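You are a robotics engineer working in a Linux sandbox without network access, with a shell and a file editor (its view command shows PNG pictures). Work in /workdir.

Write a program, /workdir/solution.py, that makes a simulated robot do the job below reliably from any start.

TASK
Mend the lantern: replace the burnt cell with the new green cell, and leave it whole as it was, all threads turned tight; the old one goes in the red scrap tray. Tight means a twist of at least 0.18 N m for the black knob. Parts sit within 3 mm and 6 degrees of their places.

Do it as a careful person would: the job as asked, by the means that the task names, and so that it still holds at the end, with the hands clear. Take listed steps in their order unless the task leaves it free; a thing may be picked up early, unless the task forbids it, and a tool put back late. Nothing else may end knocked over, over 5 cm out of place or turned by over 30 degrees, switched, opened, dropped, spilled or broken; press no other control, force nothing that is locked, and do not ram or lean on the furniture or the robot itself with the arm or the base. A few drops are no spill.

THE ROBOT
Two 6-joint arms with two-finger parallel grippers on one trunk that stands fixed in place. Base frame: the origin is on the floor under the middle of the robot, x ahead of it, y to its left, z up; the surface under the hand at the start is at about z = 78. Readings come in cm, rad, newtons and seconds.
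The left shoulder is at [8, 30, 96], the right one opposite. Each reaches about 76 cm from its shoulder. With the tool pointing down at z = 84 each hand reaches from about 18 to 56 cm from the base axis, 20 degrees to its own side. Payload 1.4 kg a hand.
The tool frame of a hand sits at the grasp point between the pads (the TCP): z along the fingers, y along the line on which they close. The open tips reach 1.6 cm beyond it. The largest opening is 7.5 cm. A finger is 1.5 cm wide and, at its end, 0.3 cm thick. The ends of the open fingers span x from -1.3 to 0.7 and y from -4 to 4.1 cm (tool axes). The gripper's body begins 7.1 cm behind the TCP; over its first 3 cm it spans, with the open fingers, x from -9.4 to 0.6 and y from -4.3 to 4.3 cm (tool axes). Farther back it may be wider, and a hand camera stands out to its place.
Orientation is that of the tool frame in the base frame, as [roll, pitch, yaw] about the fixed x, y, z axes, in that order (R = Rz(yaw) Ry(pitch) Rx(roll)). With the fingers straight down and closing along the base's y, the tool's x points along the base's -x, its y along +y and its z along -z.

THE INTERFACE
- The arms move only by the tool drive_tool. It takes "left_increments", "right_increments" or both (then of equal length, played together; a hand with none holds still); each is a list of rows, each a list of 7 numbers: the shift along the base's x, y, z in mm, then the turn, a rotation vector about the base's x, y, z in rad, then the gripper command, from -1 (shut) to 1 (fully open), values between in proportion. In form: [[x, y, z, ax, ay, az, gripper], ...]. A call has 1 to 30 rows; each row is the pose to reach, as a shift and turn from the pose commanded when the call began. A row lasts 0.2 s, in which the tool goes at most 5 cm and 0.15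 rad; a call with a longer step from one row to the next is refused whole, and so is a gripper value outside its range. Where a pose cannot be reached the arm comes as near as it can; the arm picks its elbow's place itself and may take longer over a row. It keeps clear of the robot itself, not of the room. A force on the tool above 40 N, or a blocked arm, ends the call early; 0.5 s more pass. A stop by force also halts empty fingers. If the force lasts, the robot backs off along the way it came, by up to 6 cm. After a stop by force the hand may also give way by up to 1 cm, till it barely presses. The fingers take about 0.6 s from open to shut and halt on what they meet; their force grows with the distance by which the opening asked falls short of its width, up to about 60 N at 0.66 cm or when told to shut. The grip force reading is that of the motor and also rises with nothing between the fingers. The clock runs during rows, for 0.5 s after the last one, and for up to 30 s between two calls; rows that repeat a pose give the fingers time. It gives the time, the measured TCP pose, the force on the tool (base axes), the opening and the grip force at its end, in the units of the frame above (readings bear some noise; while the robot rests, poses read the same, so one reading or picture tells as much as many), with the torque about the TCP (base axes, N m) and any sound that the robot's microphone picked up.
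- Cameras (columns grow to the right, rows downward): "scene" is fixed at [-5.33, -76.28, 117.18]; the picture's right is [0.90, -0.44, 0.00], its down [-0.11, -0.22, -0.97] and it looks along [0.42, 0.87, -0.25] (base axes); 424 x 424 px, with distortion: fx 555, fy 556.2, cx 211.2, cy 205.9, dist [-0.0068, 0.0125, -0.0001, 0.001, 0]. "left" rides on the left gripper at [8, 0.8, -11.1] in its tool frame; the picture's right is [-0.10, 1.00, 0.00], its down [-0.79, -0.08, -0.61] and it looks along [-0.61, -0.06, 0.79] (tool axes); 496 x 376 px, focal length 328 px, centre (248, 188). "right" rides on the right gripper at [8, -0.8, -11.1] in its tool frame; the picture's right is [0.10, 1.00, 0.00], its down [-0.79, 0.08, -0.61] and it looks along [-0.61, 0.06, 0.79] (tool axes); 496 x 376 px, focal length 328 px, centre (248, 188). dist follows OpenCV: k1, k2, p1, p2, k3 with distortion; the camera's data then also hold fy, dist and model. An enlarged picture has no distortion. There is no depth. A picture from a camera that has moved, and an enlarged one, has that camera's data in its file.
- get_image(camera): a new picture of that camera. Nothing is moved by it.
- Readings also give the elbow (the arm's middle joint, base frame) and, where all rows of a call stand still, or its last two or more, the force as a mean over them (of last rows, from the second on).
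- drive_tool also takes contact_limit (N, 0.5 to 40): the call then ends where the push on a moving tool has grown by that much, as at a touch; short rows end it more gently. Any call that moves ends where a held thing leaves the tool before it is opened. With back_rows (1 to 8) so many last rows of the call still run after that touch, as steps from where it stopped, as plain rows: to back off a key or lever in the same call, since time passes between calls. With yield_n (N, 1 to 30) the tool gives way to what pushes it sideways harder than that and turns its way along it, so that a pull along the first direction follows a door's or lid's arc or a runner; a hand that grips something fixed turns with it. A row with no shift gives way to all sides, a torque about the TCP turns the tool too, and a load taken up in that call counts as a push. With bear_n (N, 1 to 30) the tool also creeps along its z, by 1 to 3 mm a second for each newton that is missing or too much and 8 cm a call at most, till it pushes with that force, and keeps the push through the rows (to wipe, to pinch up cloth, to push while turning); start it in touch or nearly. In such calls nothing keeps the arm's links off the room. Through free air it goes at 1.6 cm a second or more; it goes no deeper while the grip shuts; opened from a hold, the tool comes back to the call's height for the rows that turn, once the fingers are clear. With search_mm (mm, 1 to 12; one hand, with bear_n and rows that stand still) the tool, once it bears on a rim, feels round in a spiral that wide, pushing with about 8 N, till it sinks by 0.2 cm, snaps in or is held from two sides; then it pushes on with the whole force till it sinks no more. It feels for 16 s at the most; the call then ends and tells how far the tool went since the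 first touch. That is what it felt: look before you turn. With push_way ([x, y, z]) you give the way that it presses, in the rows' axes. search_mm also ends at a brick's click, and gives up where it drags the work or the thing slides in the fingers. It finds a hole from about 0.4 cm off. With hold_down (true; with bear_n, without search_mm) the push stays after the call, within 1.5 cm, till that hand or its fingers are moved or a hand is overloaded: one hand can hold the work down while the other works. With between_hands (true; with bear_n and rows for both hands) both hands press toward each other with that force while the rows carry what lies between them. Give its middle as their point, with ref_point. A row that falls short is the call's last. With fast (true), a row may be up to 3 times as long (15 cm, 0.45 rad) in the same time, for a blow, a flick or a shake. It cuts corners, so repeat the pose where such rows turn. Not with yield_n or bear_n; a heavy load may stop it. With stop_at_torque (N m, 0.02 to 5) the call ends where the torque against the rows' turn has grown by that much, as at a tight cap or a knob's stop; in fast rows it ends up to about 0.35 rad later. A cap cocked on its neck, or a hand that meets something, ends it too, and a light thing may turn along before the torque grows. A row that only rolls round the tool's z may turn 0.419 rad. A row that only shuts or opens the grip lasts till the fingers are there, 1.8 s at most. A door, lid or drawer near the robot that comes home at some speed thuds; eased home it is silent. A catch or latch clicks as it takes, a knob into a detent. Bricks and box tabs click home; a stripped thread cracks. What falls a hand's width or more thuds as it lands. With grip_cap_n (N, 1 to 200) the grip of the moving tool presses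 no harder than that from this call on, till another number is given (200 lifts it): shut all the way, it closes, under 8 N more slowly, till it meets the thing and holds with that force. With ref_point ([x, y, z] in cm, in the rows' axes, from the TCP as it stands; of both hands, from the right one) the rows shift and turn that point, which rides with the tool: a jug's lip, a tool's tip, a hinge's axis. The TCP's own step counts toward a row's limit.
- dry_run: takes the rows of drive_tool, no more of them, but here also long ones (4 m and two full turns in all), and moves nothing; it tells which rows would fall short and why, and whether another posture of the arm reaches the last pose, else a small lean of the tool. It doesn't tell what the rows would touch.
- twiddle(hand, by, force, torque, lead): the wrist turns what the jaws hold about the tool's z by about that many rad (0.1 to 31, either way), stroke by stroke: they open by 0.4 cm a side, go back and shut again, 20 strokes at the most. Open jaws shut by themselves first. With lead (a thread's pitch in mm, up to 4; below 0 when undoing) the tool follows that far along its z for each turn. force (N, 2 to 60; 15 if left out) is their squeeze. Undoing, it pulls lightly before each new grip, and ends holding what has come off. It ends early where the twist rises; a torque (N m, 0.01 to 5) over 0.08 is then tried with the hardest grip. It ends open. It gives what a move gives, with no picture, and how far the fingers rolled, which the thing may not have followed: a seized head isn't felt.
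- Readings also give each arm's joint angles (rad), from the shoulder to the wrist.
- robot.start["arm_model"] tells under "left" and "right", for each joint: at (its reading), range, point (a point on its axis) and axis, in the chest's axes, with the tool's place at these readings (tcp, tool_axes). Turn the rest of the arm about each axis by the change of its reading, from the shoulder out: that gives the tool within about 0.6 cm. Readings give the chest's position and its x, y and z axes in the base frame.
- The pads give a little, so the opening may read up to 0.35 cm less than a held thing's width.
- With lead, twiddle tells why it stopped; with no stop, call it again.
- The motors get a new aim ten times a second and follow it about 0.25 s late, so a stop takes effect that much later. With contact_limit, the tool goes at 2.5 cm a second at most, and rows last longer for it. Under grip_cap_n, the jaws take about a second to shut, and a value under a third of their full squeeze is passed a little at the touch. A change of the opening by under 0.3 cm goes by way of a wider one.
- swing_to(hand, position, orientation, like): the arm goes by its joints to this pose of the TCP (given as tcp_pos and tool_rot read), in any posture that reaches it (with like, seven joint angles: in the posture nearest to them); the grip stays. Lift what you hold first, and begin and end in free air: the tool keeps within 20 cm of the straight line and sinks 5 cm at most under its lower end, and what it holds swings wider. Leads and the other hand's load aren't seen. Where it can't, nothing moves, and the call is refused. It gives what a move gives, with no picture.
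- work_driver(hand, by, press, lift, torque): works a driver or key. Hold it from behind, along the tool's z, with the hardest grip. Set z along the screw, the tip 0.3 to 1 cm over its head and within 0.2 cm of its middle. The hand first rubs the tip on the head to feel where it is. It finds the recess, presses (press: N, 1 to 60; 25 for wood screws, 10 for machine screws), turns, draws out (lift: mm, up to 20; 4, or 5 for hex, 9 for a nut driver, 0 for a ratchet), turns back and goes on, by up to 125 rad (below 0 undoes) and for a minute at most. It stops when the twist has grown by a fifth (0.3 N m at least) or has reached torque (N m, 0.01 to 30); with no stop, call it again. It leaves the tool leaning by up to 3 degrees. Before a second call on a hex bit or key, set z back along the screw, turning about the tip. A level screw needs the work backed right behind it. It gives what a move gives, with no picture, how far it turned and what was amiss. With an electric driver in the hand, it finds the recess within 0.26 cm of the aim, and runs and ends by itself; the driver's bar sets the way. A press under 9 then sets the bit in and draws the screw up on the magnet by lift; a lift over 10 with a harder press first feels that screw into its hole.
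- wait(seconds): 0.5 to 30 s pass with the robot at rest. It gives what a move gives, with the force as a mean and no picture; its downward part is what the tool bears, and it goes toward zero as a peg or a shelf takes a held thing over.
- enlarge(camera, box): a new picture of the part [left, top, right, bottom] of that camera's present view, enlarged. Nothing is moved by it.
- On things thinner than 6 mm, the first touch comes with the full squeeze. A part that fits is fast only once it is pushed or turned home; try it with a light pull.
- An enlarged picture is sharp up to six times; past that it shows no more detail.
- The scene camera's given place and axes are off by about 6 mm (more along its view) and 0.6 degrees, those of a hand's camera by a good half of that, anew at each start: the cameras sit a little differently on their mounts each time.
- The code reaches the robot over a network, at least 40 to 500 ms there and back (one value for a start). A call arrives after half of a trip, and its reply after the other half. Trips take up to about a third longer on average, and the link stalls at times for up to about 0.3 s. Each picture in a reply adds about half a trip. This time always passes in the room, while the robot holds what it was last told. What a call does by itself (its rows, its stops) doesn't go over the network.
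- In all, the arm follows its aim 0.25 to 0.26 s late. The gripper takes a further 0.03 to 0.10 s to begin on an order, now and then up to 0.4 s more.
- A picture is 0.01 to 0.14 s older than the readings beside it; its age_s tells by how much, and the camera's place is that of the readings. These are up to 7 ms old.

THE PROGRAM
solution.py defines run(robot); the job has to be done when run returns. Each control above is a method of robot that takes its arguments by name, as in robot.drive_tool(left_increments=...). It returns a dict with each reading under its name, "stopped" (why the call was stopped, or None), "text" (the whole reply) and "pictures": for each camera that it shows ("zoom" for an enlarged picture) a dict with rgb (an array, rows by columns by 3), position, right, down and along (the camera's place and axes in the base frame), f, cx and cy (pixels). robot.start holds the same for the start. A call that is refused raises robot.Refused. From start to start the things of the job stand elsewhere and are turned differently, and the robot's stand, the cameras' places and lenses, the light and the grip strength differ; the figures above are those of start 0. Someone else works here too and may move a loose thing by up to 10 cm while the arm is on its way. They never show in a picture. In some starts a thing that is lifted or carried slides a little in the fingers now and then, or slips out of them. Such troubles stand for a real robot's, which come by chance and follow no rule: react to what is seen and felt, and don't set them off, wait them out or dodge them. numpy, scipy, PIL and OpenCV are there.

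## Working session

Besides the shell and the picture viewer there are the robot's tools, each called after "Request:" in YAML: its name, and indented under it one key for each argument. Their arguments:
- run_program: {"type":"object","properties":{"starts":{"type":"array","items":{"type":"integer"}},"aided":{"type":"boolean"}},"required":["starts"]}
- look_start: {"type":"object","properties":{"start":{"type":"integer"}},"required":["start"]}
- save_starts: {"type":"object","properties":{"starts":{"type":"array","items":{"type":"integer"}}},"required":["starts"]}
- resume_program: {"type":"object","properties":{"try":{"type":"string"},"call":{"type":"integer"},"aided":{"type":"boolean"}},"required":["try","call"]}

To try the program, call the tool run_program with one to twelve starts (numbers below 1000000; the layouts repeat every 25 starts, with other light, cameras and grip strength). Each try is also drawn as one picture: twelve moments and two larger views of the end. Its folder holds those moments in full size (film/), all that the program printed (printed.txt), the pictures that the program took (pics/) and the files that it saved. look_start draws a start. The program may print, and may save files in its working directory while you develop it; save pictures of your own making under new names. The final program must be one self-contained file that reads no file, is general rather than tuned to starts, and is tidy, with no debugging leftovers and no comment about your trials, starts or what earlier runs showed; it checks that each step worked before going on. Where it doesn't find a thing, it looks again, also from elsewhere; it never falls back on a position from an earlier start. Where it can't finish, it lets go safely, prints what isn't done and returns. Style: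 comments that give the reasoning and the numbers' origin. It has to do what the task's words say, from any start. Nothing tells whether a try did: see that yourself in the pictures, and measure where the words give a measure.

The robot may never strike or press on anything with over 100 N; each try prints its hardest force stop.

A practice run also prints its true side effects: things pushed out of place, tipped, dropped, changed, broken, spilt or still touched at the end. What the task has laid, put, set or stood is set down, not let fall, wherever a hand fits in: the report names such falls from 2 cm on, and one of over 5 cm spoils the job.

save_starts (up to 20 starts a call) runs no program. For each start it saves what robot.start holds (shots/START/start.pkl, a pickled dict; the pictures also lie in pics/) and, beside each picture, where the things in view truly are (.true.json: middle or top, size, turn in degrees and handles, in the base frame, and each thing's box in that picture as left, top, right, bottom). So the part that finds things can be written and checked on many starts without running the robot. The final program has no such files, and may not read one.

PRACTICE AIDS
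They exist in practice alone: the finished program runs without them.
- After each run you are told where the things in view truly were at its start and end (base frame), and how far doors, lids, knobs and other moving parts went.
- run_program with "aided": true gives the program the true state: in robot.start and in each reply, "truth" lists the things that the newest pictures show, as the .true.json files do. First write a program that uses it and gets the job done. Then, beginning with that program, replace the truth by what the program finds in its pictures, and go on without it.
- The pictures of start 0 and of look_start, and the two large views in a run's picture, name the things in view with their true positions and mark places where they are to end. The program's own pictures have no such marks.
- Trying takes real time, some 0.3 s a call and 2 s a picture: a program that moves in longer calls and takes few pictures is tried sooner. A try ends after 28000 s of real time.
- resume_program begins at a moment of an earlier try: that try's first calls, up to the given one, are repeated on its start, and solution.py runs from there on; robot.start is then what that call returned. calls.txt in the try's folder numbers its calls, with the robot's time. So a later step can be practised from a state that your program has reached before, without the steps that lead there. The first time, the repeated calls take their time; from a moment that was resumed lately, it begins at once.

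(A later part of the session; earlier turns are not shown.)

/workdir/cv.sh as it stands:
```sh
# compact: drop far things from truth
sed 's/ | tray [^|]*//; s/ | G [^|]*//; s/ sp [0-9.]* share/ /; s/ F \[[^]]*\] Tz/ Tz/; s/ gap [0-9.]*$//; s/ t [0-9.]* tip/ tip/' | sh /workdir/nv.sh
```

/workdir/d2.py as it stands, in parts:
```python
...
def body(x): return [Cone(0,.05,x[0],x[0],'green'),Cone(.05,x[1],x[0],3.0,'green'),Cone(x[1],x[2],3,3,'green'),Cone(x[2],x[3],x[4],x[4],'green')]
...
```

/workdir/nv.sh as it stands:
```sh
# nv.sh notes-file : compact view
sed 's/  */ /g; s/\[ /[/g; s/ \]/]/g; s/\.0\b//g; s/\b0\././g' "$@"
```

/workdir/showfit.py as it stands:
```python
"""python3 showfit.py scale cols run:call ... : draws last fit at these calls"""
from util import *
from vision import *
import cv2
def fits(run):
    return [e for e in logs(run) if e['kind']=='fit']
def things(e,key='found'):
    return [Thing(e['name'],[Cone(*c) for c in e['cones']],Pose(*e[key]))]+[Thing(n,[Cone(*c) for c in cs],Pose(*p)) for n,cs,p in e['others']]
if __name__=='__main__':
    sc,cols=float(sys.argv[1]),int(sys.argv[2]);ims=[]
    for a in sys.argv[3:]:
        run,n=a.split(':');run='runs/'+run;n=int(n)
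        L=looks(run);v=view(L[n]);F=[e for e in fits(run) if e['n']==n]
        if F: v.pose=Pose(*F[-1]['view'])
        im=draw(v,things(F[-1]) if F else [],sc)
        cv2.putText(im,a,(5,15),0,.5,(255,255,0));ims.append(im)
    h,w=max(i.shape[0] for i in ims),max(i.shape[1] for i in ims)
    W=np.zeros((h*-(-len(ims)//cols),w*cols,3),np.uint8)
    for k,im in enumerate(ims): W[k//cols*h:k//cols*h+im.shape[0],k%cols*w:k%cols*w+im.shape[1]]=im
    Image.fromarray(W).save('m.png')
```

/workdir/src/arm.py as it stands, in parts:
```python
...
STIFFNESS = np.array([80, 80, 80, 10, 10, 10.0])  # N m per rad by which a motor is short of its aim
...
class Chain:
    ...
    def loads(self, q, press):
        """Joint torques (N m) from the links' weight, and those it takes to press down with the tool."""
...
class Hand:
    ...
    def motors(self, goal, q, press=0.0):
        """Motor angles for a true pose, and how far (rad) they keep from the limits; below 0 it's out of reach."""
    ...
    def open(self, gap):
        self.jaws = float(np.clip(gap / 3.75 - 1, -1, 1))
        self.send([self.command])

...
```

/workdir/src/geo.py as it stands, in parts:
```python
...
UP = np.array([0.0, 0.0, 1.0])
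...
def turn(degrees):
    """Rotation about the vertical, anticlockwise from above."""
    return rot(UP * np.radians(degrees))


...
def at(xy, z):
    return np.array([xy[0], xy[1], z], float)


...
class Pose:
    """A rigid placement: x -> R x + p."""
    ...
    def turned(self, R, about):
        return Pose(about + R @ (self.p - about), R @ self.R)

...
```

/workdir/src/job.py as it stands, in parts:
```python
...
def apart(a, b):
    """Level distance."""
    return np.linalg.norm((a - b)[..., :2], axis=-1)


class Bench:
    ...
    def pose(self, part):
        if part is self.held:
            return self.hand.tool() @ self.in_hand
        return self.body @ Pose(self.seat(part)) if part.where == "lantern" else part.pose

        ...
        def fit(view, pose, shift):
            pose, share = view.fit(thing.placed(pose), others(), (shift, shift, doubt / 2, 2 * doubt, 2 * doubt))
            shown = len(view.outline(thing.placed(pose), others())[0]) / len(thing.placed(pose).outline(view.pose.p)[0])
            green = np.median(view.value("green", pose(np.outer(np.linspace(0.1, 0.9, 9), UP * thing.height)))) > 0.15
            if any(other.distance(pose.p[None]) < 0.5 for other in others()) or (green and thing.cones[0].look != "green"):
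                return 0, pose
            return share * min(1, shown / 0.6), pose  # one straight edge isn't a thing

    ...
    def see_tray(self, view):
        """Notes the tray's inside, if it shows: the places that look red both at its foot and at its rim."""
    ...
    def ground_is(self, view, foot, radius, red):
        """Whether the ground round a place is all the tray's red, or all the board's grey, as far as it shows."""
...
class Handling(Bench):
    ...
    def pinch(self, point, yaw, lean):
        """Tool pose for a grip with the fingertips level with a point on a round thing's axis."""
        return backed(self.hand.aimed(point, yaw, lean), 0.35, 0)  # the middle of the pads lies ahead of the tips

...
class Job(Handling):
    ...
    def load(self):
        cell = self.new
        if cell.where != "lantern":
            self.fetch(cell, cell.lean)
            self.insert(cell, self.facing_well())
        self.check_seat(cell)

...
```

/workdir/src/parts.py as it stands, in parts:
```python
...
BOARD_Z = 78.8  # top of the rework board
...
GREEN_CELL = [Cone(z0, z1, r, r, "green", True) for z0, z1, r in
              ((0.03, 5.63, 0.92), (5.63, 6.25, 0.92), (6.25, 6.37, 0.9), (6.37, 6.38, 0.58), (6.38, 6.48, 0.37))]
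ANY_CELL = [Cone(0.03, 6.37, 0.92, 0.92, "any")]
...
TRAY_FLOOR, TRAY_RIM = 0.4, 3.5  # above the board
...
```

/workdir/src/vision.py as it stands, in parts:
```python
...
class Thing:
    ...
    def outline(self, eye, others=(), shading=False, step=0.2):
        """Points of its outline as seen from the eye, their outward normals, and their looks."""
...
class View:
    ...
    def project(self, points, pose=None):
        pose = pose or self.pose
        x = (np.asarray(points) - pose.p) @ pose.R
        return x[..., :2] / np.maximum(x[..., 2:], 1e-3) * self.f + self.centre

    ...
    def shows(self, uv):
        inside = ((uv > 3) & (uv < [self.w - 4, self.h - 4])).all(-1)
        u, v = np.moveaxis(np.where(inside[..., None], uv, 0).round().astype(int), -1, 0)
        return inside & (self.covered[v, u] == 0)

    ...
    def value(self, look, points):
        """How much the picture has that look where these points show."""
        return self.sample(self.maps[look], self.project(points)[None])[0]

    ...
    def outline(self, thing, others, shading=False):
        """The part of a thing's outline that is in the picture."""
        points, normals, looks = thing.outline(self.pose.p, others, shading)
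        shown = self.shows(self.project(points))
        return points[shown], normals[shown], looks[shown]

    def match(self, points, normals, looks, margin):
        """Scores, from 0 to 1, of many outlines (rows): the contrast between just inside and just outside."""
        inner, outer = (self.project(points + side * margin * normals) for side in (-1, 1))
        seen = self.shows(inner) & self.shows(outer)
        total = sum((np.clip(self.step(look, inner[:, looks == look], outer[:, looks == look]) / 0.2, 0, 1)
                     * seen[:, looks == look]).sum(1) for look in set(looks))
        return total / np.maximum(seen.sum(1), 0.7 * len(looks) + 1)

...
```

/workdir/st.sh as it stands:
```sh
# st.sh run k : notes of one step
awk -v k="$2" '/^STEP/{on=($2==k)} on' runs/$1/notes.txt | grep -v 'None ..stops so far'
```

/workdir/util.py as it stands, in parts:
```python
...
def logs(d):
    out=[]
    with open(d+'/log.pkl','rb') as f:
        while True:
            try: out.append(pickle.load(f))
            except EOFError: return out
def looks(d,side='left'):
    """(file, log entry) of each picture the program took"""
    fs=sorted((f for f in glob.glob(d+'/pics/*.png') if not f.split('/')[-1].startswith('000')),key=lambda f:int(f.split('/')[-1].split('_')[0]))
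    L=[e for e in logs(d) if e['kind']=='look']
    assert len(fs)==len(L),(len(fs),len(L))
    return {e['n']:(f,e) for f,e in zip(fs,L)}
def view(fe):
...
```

```bash
cd /workdir; sh st.sh 017_start34 7 | grep 'fit.*new cell' | tail -22 | head -12| sh cv.sh | cut -c1-100;  python3 showfit.py 1 3 017_start40:361 017_start40:363 017_start44:341 017_start27:337 017_start34:15 017_start34:368 017_start34:365 017_start25:341 017_start36:365 2>&1 | tail -3
```

```text
 fit 476 new cell .40 foot [23.37 1.07 -.16] tilt [.2 .1] moved [.44 .51 -.16]
 fit 476 new cell .30 foot [63.32 .74 -.07] tilt [-.2 -.2] moved [-.3 -.33 -.07]
 fit 478 new cell .34 foot [63.92 12.2 .5] tilt [.1 .2] moved [.81 -.12 .5]
 fit 478 new cell .93 foot [25.63 56.44 -.03] tilt [.6 -.3] moved [-.21 -.01 -.03]
 fit 480 new cell .69 foot [22.64 -12.15 -.18] tilt [.3 .2] moved [-.29 .52 -.18]
 fit 480 new cell .86 foot [23.62 -14.52 -.12] tilt [-.3 -.] moved [.17 .09 -.12]
 fit 480 new cell .85 foot [24.58 -17.82 -.19] tilt [.2 .2] moved [.18 .24 -.19]
 fit 480 new cell .81 foot [22.1 -10.52 .39] tilt [.5 -.1] moved [.17 -.81 .39]
 fit 482 new cell .14 foot [22.82 -13.48 -.45] tilt [-.1 -.1] moved [-.79 1.04 -.33]
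 fit 484 new cell .06 foot [24.58 -17.74 -.12] tilt [.2 .3] moved [. .09 .07]
 fit 486 new cell .48 foot [56.5 17.24 -.65] tilt [-.3 .3] moved [-.76 -.47 -.65]
 fit 486 new cell .59 foot [54.68 16.57 -.14] tilt [-.2 .2] moved [-.12 -.16 -.14]
    L=looks(run);v=view(L[n]);F=[e for e in fits(run) if e['n']==n]
                        ~^^^
KeyError: 341
```

```bash
cd /workdir; sh st.sh 017_start34 7 | grep -B12 -m1 TROUBLE | grep fit | cut -c1-60; sh st.sh 017_start34 7 | grep -B14 -m1 TROUBLE | head -5 | cut -c1-100;  python3 showfit.py 1 3 017_start40:361 017_start40:363 017_start44:341 017_start27:337 017_start34:15 017_start34:368 2>&1 | tail -3
```

```text
    fit 365 lantern sp 0.6 share 0.86 foot [49.26 15.98  0.1
    fit 365 new cell sp 0.07 share 0.40 foot [47.88 16.43  0
    fit 367 lantern sp 1.0 share 0.90 foot [49.24 15.88  0.1
    fit 368 lantern sp 0.6 share 0.89 foot [49.23 15.89  0.0
    fit 368 new cell sp 0.07 share 0.38 foot [47.84 16.31  0
  > let_go lantern
      mv 364 t 684.6 tip [43.19 18.01 10.07] err [-0.14 -0.04 -0.31] [1.9 0.4 0.3] P 0 F [ 5. -2.  0
    fit 365 lantern sp 0.6 share 0.86 foot [49.26 15.98  0.14] tilt [-0.1  0. ] moved [ 0.16 -0.02  
   = rel  head -105 || gc 47.2 16.3 82.5 y-48 | gc 49.9 15.2 82.5 y159 | T 43.2 26.8 82.1 y-72 | G 4
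    fit 365 new cell sp 0.07 share 0.40 foot [47.88 16.43  0.59] tilt [0.  0.5] moved [0.01 0.05 0. 
```

View /workdir/m.png

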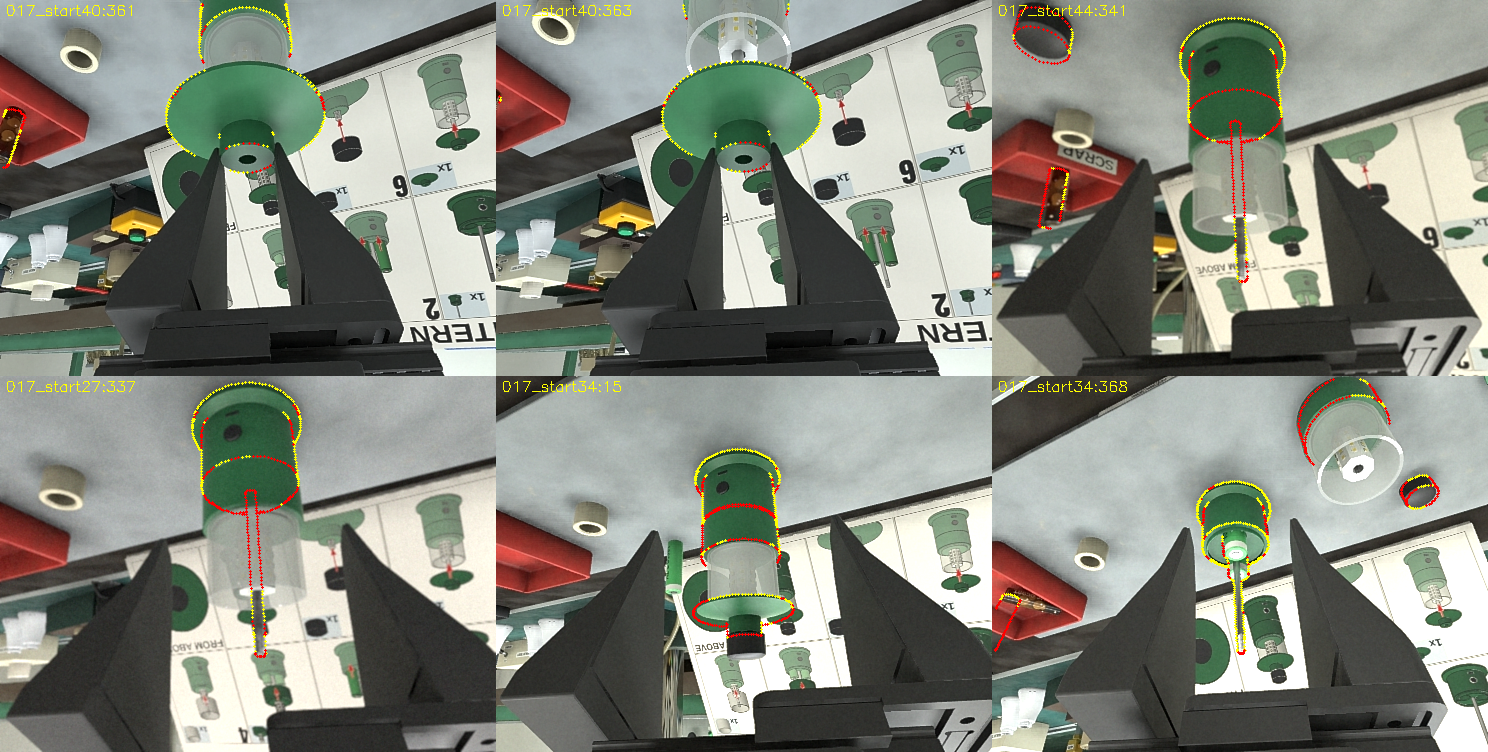

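```bash
cd /workdir; for s in 29 36 34; do echo == $s; sh st.sh 017_start$s 6 | sed -n '/see_tray True/,$p' | grep -E 'tray_place|> take|set_down|TROU|way_in|= held|holds|let_go|ground' | sed 's/ rise .*//; s/||.*| bc/ bc/; s/| B .*//' | sh cv.sh | cut -c1-110 | tr '\n' ';' ; echo; done; echo; sh st.sh 017_start25 11 | grep -E 'way_in|> take|set_down|TROU' | sed 's/ rise .*//' | sh cv.sh | tr '\n' ';'; echo; sh st.sh 017_start34 6 | tail -12 | sh cv.sh | sed 's/||.*| bc/ bc/' | cut -c1-150; grep -h -B1 'seat_miss' runs/017_*/notes.txt | grep -v '^--' | paste - - | awk '{for(i=1;i<=NF;i++){if($i=="share")s=$(i+1); if($i=="seat_miss"){m=$(i+1);n=$(i+2)}} print n,s,m}' | sort | awk '{if($1!=p)printf "\n%s: ",$1; p=$1; printf "%s/%.2f ",$2,$3}'
```

```text
== 29
 < tray_place [54.5 -3. 79.2] 28; > take burnt cell -2.1 30; = held [2.82 -.01 6.37] pitch -.9 bc 42.8 17.5 88.2 y161 ; < tray_place [55.5 -4.5 79.2] 30.3; > set_down [55.5 -4.5 79.2] tray; = held [2.8 -.03 6.39] pitch -1.4 bc 53.1 -4.2 87 y146 t1; < ground_is True [55.5 -4.5 79.2] 2.1 True; ## TROUBLE the left arm cannot reach [55. -4.1 87.6]; = held [2.78 .01 6.41] pitch -1.4 bc 50.3 -2.1 86 y146 t2; < tray_place [55.5 -5. 79.2] 30.3; > set_down [55.5 -5. 79.2] tray; = held [2.81 -.01 6.35] pitch -1.5 bc 53.1 -4.6 86.9 y146 t2; < ground_is True [55.5 -5. 79.2] 2.1 True; ## TROUBLE the left arm cannot reach [54.4 -4.2 88.7]; = held [2.82 . 6.49] pitch .7 bc 50.2 -2.5 85.7 y146 t3; < tray_place [55.5 -5. 79.2] 30.3; > set_down [55.5 -5. 79.2] tray; = held [2.81 -.04 6.47] pitch .5 bc 53.2 -4.3 86.8 y145; < ground_is True [55.5 -5. 79.2] 2.1 True; > let_go tray; < tray_holds_cell False ; ## TROUBLE the burnt cell isn't in the tray; < tray_place [53.5 -3.5 79.2] 28; < way_in (0, 36) burnt cell [55.95 -4.93 79.04] [30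, 36, 42, 48, 54]; > take burnt cell 0 36; = held [3.29 .1 5.86] pitch .3 bc 52.2 -3.7 85.2 y145 t2; > set_down [52. 37. 78.8] board; = held [3.3 .1 5.88] pitch .3 bc 49.4 35.7 86 y-171 t1 ; < ground_is True [52. 37. 78.8] 2.1 False; > let_go board; < way_in (0, 30) burnt cell [51.69 36.96 78.55] [30, 36, 42, 48, 54]; > take burnt cell 0 30; = held [2.97 .07 6.13] pitch -.2 bc 48.1 35.4 86 y-171 t1 ; < tray_place [54.5 -4. 79.2] 30.2; > set_down [54.5 -4. 79.2] tray; = held [3.11 .02 5.93] pitch .7 bc 51.9 -3.1 86.8 y145 t1; < ground_is True [54.5 -4. 79.2] 2.1 True; > let_go tray; < tray_holds_cell True ;
== 36
 < tray_place [50.5 -9.5 79.2] 28; > take burnt cell 6.9 30; = held [2.84 .02 6.3] pitch -.7 bc 42.7 12.1 88.3 y160 t1 ; < tray_place None 30.1; > set_down [39. -13. 78.8] board; = held [2.76 .08 6.45] pitch -1 bc 39 -11.3 85.6 y127 t2; < ground_is True [39. -13. 78.8] 2.1 False; > let_go board; ## TROUBLE the tray is out of reach; < tray_place [49.5 -10.5 79.2] 28; < way_in (0, 30) burnt cell [38.85 -12.7 78.86] [30, 36, 42, 48, 54]; > take burnt cell 0 30; = held [2.89 -.11 6.37] pitch -.1 bc 37.9 -9.6 85.4 y127 t1; < tray_place None 30.2; > set_down [39. -13. 78.8] board; = held [2.89 -.11 6.37] pitch -.2 bc 38.9 -10.9 85.8 y127 t1; < ground_is True [39. -13. 78.8] 2.1 False; > let_go board; ## TROUBLE the tray is out of reach; < tray_place [50.5 -9.5 79.2] 28; < way_in (0, 30) burnt cell [39.26 -13.01 78.67] [30, 36, 42, 48, 54]; > take burnt cell 0 30; = held [2.99 -.12 6.25] pitch -.2 bc 37.9 -9.6 85.4 y128 t1; < tray_place [49.5 -12. 79.2] 30.3; > set_down [49.5 -12. 79.2] tray; = held [2.99 -.09 6.27] pitch -.3 bc 48.7 -9.7 85.7 y137 t1; < ground_is True [49.5 -12. 79.2] 2.1 True; > let_go tray; < tray_holds_cell True ;
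== 34
 < tray_place [47.5 -12.5 79.2] 28; > take burnt cell 1.5 30; = held [2.23 -.13 6.5] pitch -.6 bc 42.8 17.5 88 y162 t2 ; < tray_place [47.5 -13. 79.2] 29.1; > set_down [47.5 -13. 79.2] tray; = held [2.12 -.12 6.48] pitch -.8 bc 45.3 -11.7 87.2 y132 t2; < ground_is True [47.5 -13. 79.2] 2.1 True; > let_go tray; < tray_holds_cell True ;

 < way_in (30, 30) knob [31.01 7.28 78.99] [15, 30, 36, 42, 48, 54]; > take knob 30 30; > set_down [33. 5. 78.8] board; < way_in (45, 30) knob [33.09 5.46 78.97] [15, 30, 36, 42, 48, 54]; > take knob 45 30; > set_down [33. 5. 78.8] board; ## TROUBLE the knob cannot be taken as it is needed; < way_in (30, 30) knob [32.91 5.47 78.95] [15, 30, 36, 42, 48, 54]; > take knob 30 30; > set_down [33. 5. 78.8] board; < way_in (15, 15) knob [33.04 5.12 79.01] [15, 30, 36, 42, 48, 54]; > take knob 15 15;
 > set_down [47.5 -13. 79.2] tray
 mv 294 tip [45.52 -10.89 10.44] err [-.05 -.02 .41] [1. .1 -.4] P 0 Tz -.03
 fit 295 burnt cell .82 foot [46.11 -11.48 5.36] tilt [.5 -.4] moved [.09 -.03 .07]
 fit 295 burnt cell .88 foot [46.17 -11.55 5.3] tilt [-1.3 1.9] moved [.05 .02 .01]
 = held [2.12 -.12 6.48] pitch -.8  bc 45.3 -11.7 87.2 y132 t2| B 48.4 15.7 86.2 y161
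 < ground_is True [47.5 -13. 79.2] 2.1 True rise 2200
 mv 297 tip [47.45 -12.73 7.45] err [.64 .12 .48] [.8 -1.8 .2] P 0 Tz -.12
 > lower 
 mv 298 tip [46.95 -12.27 5.74] err [. .09 .87] [1.5 -.9 .1] P .5 Tz 0
 > let_go tray
 mv 301 tip [43.44 -8.73 10.29] err [-.15 -.32 -.61] [2.1 .4 -.3] P 0 Tz -.09
 < tray_holds_cell True rise 2200

hat: 0.80/-0.06 0.87/-0.22 0.90/0.05 0.91/-0.00 0.92/-0.06 0.92/-0.12 0.93/-0.00 0.93/-0.12 0.96/-0.04 
knob: 0.70/0.08 0.76/0.12 0.78/0.10 0.82/0.09 0.82/0.13 0.91/0.11 0.96/0.08 0.98/0.08 
light: 0.84/-0.10 0.88/-0.06 0.89/-0.03 0.89/-0.04 0.89/-0.08 0.90/-0.06 0.95/-0.05 0.97/-0.05 0.98/-0.03 0.98/-0.04 
new: 0.38/0.00 0.40/0.00 0.55/0.02 0.66/-0.00 0.67/0.01 0.69/-0.08 0.70/-0.04 0.72/-0.05 0.76/-0.03 0.76/-0.06 0.77/0.10 0.83/-0.00 
```

```bash
cd /workdir; cat > t17.py <<'E'
from util import *
from job import *
st=pickle.load(open('shots/0/start.pkl','rb'))
class R: start=st
j=Job(R);h=j.hand
print(h.shoulder,np.degrees(h.chain.range).round(0).tolist())
for d in (30,33,35,37,39,41,43):
    row=[]
    for lean in (5,10,15,20,25,30):
        top=at(h.shoulder+turn(-15)@[d,0,0],BOARD_Z+14.3);span=120;lim=None;mx=0
        for side in(-1,1):
            q=h.posture
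            for yaw in range(0,125,5):
                q,sp=h.motors(j.pinch(top,side*yaw,lean),q,27)
                aim=q+h.chain.loads(q,27)[1]/STIFFNESS
                lo,hi=h.chain.range.T
                m=np.min([aim-lo,hi-aim],0)
                if sp<.1 or m.min()<.03:
                    if yaw-5<span: span=yaw-5;lim=(int(np.argmin(np.min([q-lo,hi-[0,0,0,.14,0,0]-q],0))),'q' if sp<.1 else 'aim')
                    break
                if yaw<=75: mx=max(mx,np.abs(h.chain.loads(q,27)[1][3:]).max())
        row.append(f"{lean}:{span}{lim} {mx:.1f}Nm")
    print(d,' | '.join(row))
E
python3 t17.py; sh st.sh 017_start29 6 | grep -B3 'holds_cell' | grep ' mv' | cut -c1-60
```

```text
[ 6.   29.99 91.93] [[-148.0, 173.0], [-88.0, 118.0], [2.0, 175.0], [-88.0, 88.0], [2.0, 178.0], [-118.0, 118.0]]
30 5:115(5, 'q') 0.7Nm | 10:110(5, 'q') 0.3Nm | 15:110(5, 'q') 0.6Nm | 20:100(3, 'q') 1.1Nm | 25:95(3, 'q') 1.6Nm | 30:90(3, 'q') 2.1Nm
33 5:115(5, 'q') 0.7Nm | 10:110(5, 'q') 0.3Nm | 15:105(3, 'q') 0.6Nm | 20:95(3, 'q') 1.1Nm | 25:90(3, 'q') 1.6Nm | 30:90(3, 'q') 2.1Nm
35 5:115(5, 'q') 0.7Nm | 10:110(5, 'q') 0.3Nm | 15:100(3, 'q') 0.6Nm | 20:95(3, 'q') 1.1Nm | 25:90(3, 'q') 1.6Nm | 30:85(3, 'q') 2.1Nm
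37 5:115(5, 'q') 0.7Nm | 10:100(3, 'q') 0.3Nm | 15:95(3, 'q') 0.6Nm | 20:90(3, 'q') 1.1Nm | 25:85(3, 'q') 1.6Nm | 30:85(3, 'q') 2.1Nm
39 5:100(3, 'q') 0.7Nm | 10:90(3, 'q') 0.3Nm | 15:85(3, 'q') 0.6Nm | 20:85(3, 'q') 1.1Nm | 25:85(3, 'q') 1.6Nm | 30:80(3, 'q') 2.1Nm
41 5:30(3, 'q') 0.4Nm | 10:75(3, 'q') 0.3Nm | 15:80(3, 'q') 0.6Nm | 20:80(3, 'q') 1.1Nm | 25:80(3, 'q') 1.6Nm | 30:80(3, 'q') 2.1Nm
43 5:-5(3, 'q') 0.0Nm | 10:55(3, 'q') 0.3Nm | 15:70(3, 'q') 0.6Nm | 20:75(3, 'q') 1.1Nm | 25:75(3, 'q') 1.6Nm | 30:75(3, 'q') 2.1Nm
      mv 279 t 508.0 tip [55.07 -4.58  6.02] err [-0.1  -0.0
      mv 282 t 512.6 tip [50.86 -1.58  9.75] err [-0.12  0.0
      mv 338 t 607.9 tip [54.68 -4.11  5.72] err [ 0.18 -0.0
      mv 341 t 612.3 tip [50.65 -1.28  9.53] err [ 0.09  0. 
```

```bash
cd /workdir; cat > t18.py <<'E'
from util import *
from job import *
def job_at(run,k):
    cp=pickle.load(open(f'runs/{run}/cp_{k}.pkl','rb'));st=cp['start'];st['pictures']['left']['rgb']=np.zeros((376,496,3),np.uint8)
    class R: start=st
    j=Job(R);P={p.name:p for p in j.parts}
    for o,d in[(j.hand,cp['hand']),(j,cp['job'])]+list(zip(j.parts,cp['parts'])):
        for a,v in d.items(): setattr(o,a,Pose(*v[1:]) if v[0]=='P' else P[v[1]] if v[0]=='N' else v[1])
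    return j
if __name__=='__main__':
  for s in (25,31,37,42,36):
    j=job_at(f'017_start{s}',3);h=j.hand
    print(s,h.shoulder,j.body.p,apart(j.body.p,h.shoulder).round(1),np.degrees(h.chain.range[[3,5]]).round(0).tolist(),np.degrees(h.errors[:11]).round(1))
    for lean in(10,15):
      for side in(-1,1):
        q=h.posture
        for yaw in range(0,125,5):
            q,sp=h.motors(j.pinch(j.body(UP*15.5),side*yaw,lean),q)
            if sp<.1: print('   ',lean,side*yaw,round(sp,2),np.degrees(q).round(0),end='');break
      print()
E
python3 t18.py; python3 showfit.py 1 2 017_start29:283 017_start29:342
```

```text
25 [ 6.   29.98 91.91] [40.11 14.44 78.9 ] 37.5 [[-88.0, 88.0], [-118.0, 118.0]] [  0.   -0.1   0.2   7.6  -1.2   1.   -0.    0.8 -30.5   0.5   0.1]
    10 -115 0.06 [  26.   23.   79.   74.   82. -115.]    10 115 0.1 [ 22.  23.  79.  74. 100. 112.]
    15 -105 0.08 [  24.   24.   76.   75.   76. -107.]    15 105 0.08 [ 25.  24.  76.  75. 105. 105.]
31 [ 6.  30.  91.9] [43.35 25.68 78.84] 37.6 [[-88.0, 88.0], [-118.0, 118.0]] [ 0.  -0.3  0.1  0.   2.3  0.3  0.1  0.7 14.8 -0.2 -0.2]
    10 -85 0.09 [  9.  23.  80.  75.  78. -83.]    10 85 0.09 [ 5. 23. 80. 75. 98. 83.]
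    15 -85 0.09 [  6.  23.  80.  75.  73. -86.]    15 85 0.09 [  7.  23.  80.  75. 103.  85.]
37 [ 6.   30.01 91.92] [43.4  24.53 78.85] 37.8 [[-88.0, 88.0], [-118.0, 118.0]] [-0.  -0.4 -0.  -0.1 -1.5  0.1  0.1  0.8 21.6  0.3  0.2]
    10 -85 0.09 [ 10.  23.  79.  75.  81. -83.]    10 85 0.09 [  6.  23.  80.  75. 101.  83.]
    15 -85 0.08 [  8.  23.  80.  75.  76. -86.]    15 85 0.09 [  9.  23.  80.  75. 106.  85.]
42 [ 5.99 30.   91.9 ] [39.06 19.4  78.79] 34.7 [[-88.0, 88.0], [-118.0, 118.0]] [-0.  -0.2 -0.2 -1.7 -2.2 -1.5  0.   0.7 16.8  0.3  0.1]
    10 -90 0.08 [ 20.  16.  90.  75.  82. -86.]    10 90 0.09 [ 15.  16.  90.  75. 102.  89.]
    15 -85 0.1 [ 17.  16.  90.  74.  77. -84.]    15 85 0.1 [ 18.  16.  90.  74. 107.  87.]
36 [ 6.  30.  91.9] [47.43 10.02 78.83] 46.0 [[-88.0, 88.0], [-118.0, 118.0]] [-0.  -0.1 -0.1  2.9  0.7  1.  -0.   0.7 12.4  0.7  0.6]
    10 0 0.03 [26. 47. 41. 78. 89. -1.]    10 0 0.03 [26. 47. 41. 78. 89. -1.]
    15 -50 0.1 [ 25.  41.  51.  74.  77. -50.]    15 55 0.07 [ 26.  42.  50.  76. 101.  53.]
```

View /workdir/m.png

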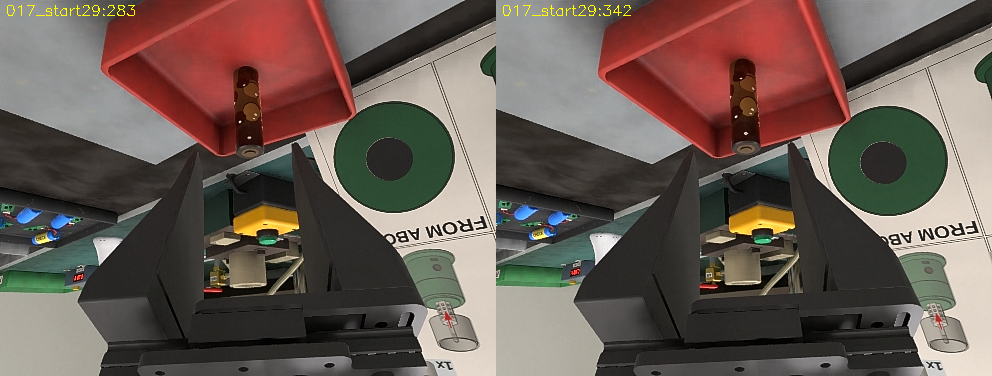

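```bash
cd /workdir; cat > slips.py <<'E'
"""slides in the fingers (true part pose against the tool) and moves of things not held"""
from util import *
from vision import *
import re
for run in sorted(glob.glob('runs/'+sys.argv[1]+'_*')):
    out=[];last=None;name=None
    for l in open(run+'/notes.txt'):
        if l.startswith('  > take'): name=l.split()[2];last=None
        if 'let_go' in l or 'release' in l: last=None
        m=re.match(r'\s+= held \[(.*?)\] pitch (\S+)',l)
        if m:
            p=np.array(m[1].split(),float);a=float(m[2])
            if (last is not None and np.linalg.norm(p-last[0])>.22) or abs(a)>2.5: out.append(f"{name} d{np.linalg.norm(p-last[0]) if last else 0:.2f} p{a:.0f}")
            last=(p,a)
        if 'left the tool' in l and 'TROUBLE' in l: out.append(f'{name} LEFT')
    pos={}
    for e in logs(run):
        if e['kind']!='look':continue
        for t in e['truth'] or []:
            if t['name'] in('red scrap tray','lantern leaflet','grey rework board') and 'centre' in t:
                c=np.array(t['centre'])
                if t['name'] in pos and np.linalg.norm(c-pos[t['name']])>.7: out.append(f"MOVED {t['name']} {c-pos[t['name']]} @{e['n']}")
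                pos[t['name']]=c
    print(run[5:],'; '.join(out))
E
python3 slips.py 017; sh st.sh 017_start30 11 | grep -B8 -m1 blocked | sh cv.sh | cut -c1-130 | grep -v '= rel'; sh st.sh 017_start29 11 | grep -A3 -E 'line_up' | grep -c . ; sh st.sh 017_start29 11 | sed -n '/line_up/,/regrip/p' | grep -B1 -E '> lift|P 12' | grep '= rel' | sh cv.sh | sed 's/gc [^|]*| //g; s/T [^|]*| H [^|]*|//; s/bc [^|]*|//' | cut -c1-150
```

```text
017_start25 new d0.33 p-3; knob d0.00 p-3; knob d0.00 p-4; knob d0.06 p-3
017_start27 None d0.00 p-4; None d0.00 p-4; knob d0.00 p-5; knob d0.51 p-1
017_start29 burnt d0.25 p1; knob d0.38 p1
017_start30 None d0.00 p-6; None d0.07 p-6; new d0.07 p-3; knob d0.00 p-4; knob d0.05 p-4; knob d0.04 p-4; knob d0.08 p-4
017_start31 light d0.31 p-1
017_start32 hat LEFT
017_start34 new d0.46 p1
017_start36 new d0.00 p-4; new d0.13 p-4; knob d0.00 p-3; knob d0.12 p-3
017_start37 
017_start40 None d0.00 p-4; None d0.05 p-4
017_start42 
017_start44 
 mv 627 tip [42.61 4.6 14.19] err [-.02 -.06 .17] [-.3 -.4 .2] P 0 Tz -.01
 shut 60 2.66 50.1
 mv 629 tip [42.53 4.7 12.8] err [-.02 .03 -1.21] [.5 .5 .6] P 27 Tz .05
 mv 630 tip [42.34 4.84 12.53] err [-.11 .18 -1.48] [.5 1. .6] P 27 Tz .05
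 mv 631 tip [42.32 4.77 12.49] err [-.18 .07 -1.52] [.3 1.1 .5] P 27 Tz .02
 mv 632 tip [42.18 4.72 12.51] err [-.32 .01 -1.5] [-.2 1.1 .2] P 27 Tz .06
 mv 633 tip [42.11 4.61 12.48] err [-.39 -.19 -1.52] [-.3 1.5 .2] P 27 Tz .09
 mv 634 tip [41.99 4.56 12.52] err [-.47 -.33 -1.48] [-.6 1.7 -.1] P 27 Tz .1
 !! 635 stopped in row 5 (left hand): the arm was blocked; the commanded pose is now the measured one ['stops so far: 1', 'stopped
19
 = rel [.04 -.03 14.64] head -2 ||  K 48.2 14.8 94.2 y-96 t2 |  B 48 14.9 86.3 y-91 t2
 = rel [-.06 -.03 14.66] head -2 ||  K 47.5 15.1 94.2 y-96 t3 |  B 47.1 15.3 86.4 y-91 t3
 = rel [.35 -.11 14.79] head -2 ||  K 45.9 15.7 94.4 y-96 t3 |  B 45.6 15.9 86.2 y-91
 = rel [.28 -.05 14.52] head -2 ||  K 46.2 15.6 94.2 y-96 t3 |  B 45.8 15.8 86.4 y-92 t3
```

```bash
cd /workdir; cat > t19.py <<'E'
from util import *
from job import *
from showfit import fits,things
import re
TOP=[c._replace(look='any',z0=max(c.z0,4.0)) for c in GREEN_CELL]
def trial(v,th,others,P):
    o=[]
    for cones in (ANY_CELL,TOP):
        p,s=v.fit(Thing('c',cones,P),others,(0.07,0.07,0.4,1,1))
        pts,nr,lk=v.outline(Thing('c',TOP,p),others,True)
        m=v.match(pts[None],nr[None],lk,.12)[0]
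        o.append(f"{s:.2f}/{m:.2f}/{(p.p-P.p)[2]:+.2f}")
    return ' '.join(o)
for run in sorted(glob.glob('runs/017_*')):
    L=looks(run);F=fits(run);out=[]
    for e in F:
        if e['name']=='new cell' and e['spread'][0]==.07:
            v=view(L[e['n']]);v.pose=Pose(*e['view']);th=things(e,'prior');body=th[1].pose
            out.append('IN '+trial(v,th,th[1:],th[0].pose))
            out.append('absent '+trial(v,th,th[1:],th[0].pose.turned(turn(75),body.p)))
    print(run[-2:],' | '.join(out))
print('tray')
for run in sorted(glob.glob('runs/017_*')):
    L=looks(run);t=open(run+'/notes.txt').read();out=[]
    for m in re.finditer(r'set_down \[(.*?)\] tray.*?ground_is.*?(?:mv (\d+)[^\n]*\n  < tray_holds_cell|TROUBLE)',t,re.S):
        if not m[2]: continue
        n=int(m[2])+1;v=view(L[n]);b=Bench.__new__(Bench)
        k=max(k for k in L if k<n-6 and 'zoom' not in L[k][0] and b.see_tray(view(L[k])) if k>n-16) 
        b.see_tray(view(L[k]))
        floor=np.array([at(p,BOARD_Z+TRAY_FLOOR) for p in b.tray if p[2]>1]);floor=floor[v.shows(v.project(floor))]
        red,dark=v.value('red',floor)>.3,v.value('dark',floor);d=dark-np.median(dark)
        out.append(f"{len(floor)} red{red.mean():.2f} "+' '.join(f'>{x}:{(d>x).sum()}' for x in(.1,.15,.2,.25,.3)))
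    print(run[-2:],' | '.join(out))
E
python3 t19.py
```

```text
25 IN 0.72/0.81/-0.05 0.76/0.81/+0.01 | absent 0.23/0.28/+0.23 0.14/0.49/-0.65
27 IN 0.66/0.75/-0.00 0.77/0.79/+0.10 | absent 0.27/0.62/-0.19 0.23/0.63/-0.11
29 IN 0.70/0.80/-0.04 0.84/0.83/+0.07 | absent 0.30/0.43/+0.13 0.39/0.58/+0.38
30 IN 0.55/0.78/+0.02 0.80/0.81/-0.00 | absent 0.26/0.35/+0.06 0.11/0.47/+0.25
31 IN 0.83/0.80/-0.00 0.84/0.82/+0.08 | absent 0.38/0.51/+0.03 0.30/0.58/+0.18
32 
34 IN 0.40/0.80/+0.00 0.85/0.83/+0.04 | absent 0.35/0.60/+0.10 0.24/0.63/+0.25 | IN 0.38/0.52/-0.15 0.73/0.73/+0.03 | absent 0.13/0.42/-0.10 0.27/0.43/-0.21
36 IN 0.69/0.78/-0.08 0.82/0.79/+0.00 | absent 0.25/0.33/+0.34 0.22/0.47/-0.65
37 IN 0.67/0.77/+0.01 0.76/0.77/+0.07 | absent 0.36/0.55/+0.01 0.12/0.59/+0.20
40 IN 0.76/0.79/-0.03 0.86/0.81/+0.08 | absent 0.48/0.54/-0.37 0.31/0.62/-0.25
42 IN 0.76/0.81/-0.06 0.83/0.82/+0.07 | absent 0.42/0.44/+0.21 0.22/0.54/+0.43
44 IN 0.77/0.79/+0.10 0.79/0.79/+0.09 | absent 0.21/0.49/+0.34 0.28/0.55/+0.52
tray
25 369 red0.94 >0.1:51 >0.15:31 >0.2:27 >0.25:21 >0.3:13
27 373 red0.94 >0.1:54 >0.15:39 >0.2:28 >0.25:24 >0.3:15
29 367 red0.96 >0.1:66 >0.15:47 >0.2:34 >0.25:29 >0.3:24 | 403 red0.95 >0.1:72 >0.15:48 >0.2:32 >0.25:27 >0.3:19
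30 387 red0.95 >0.1:101 >0.15:64 >0.2:47 >0.25:41 >0.3:35
31 381 red0.94 >0.1:59 >0.15:42 >0.2:27 >0.25:22 >0.3:18
32 
34 390 red0.87 >0.1:81 >0.15:67 >0.2:58 >0.25:43 >0.3:30
36 459 red0.95 >0.1:116 >0.15:79 >0.2:68 >0.25:57 >0.3:46
37 383 red0.93 >0.1:47 >0.15:34 >0.2:27 >0.25:24 >0.3:18
40 395 red0.94 >0.1:61 >0.15:48 >0.2:33 >0.25:26 >0.3:19
42 395 red0.94 >0.1:59 >0.15:43 >0.2:28 >0.25:23 >0.3:18
44 364 red0.94 >0.1:83 >0.15:49 >0.2:25 >0.25:23 >0.3:18
```

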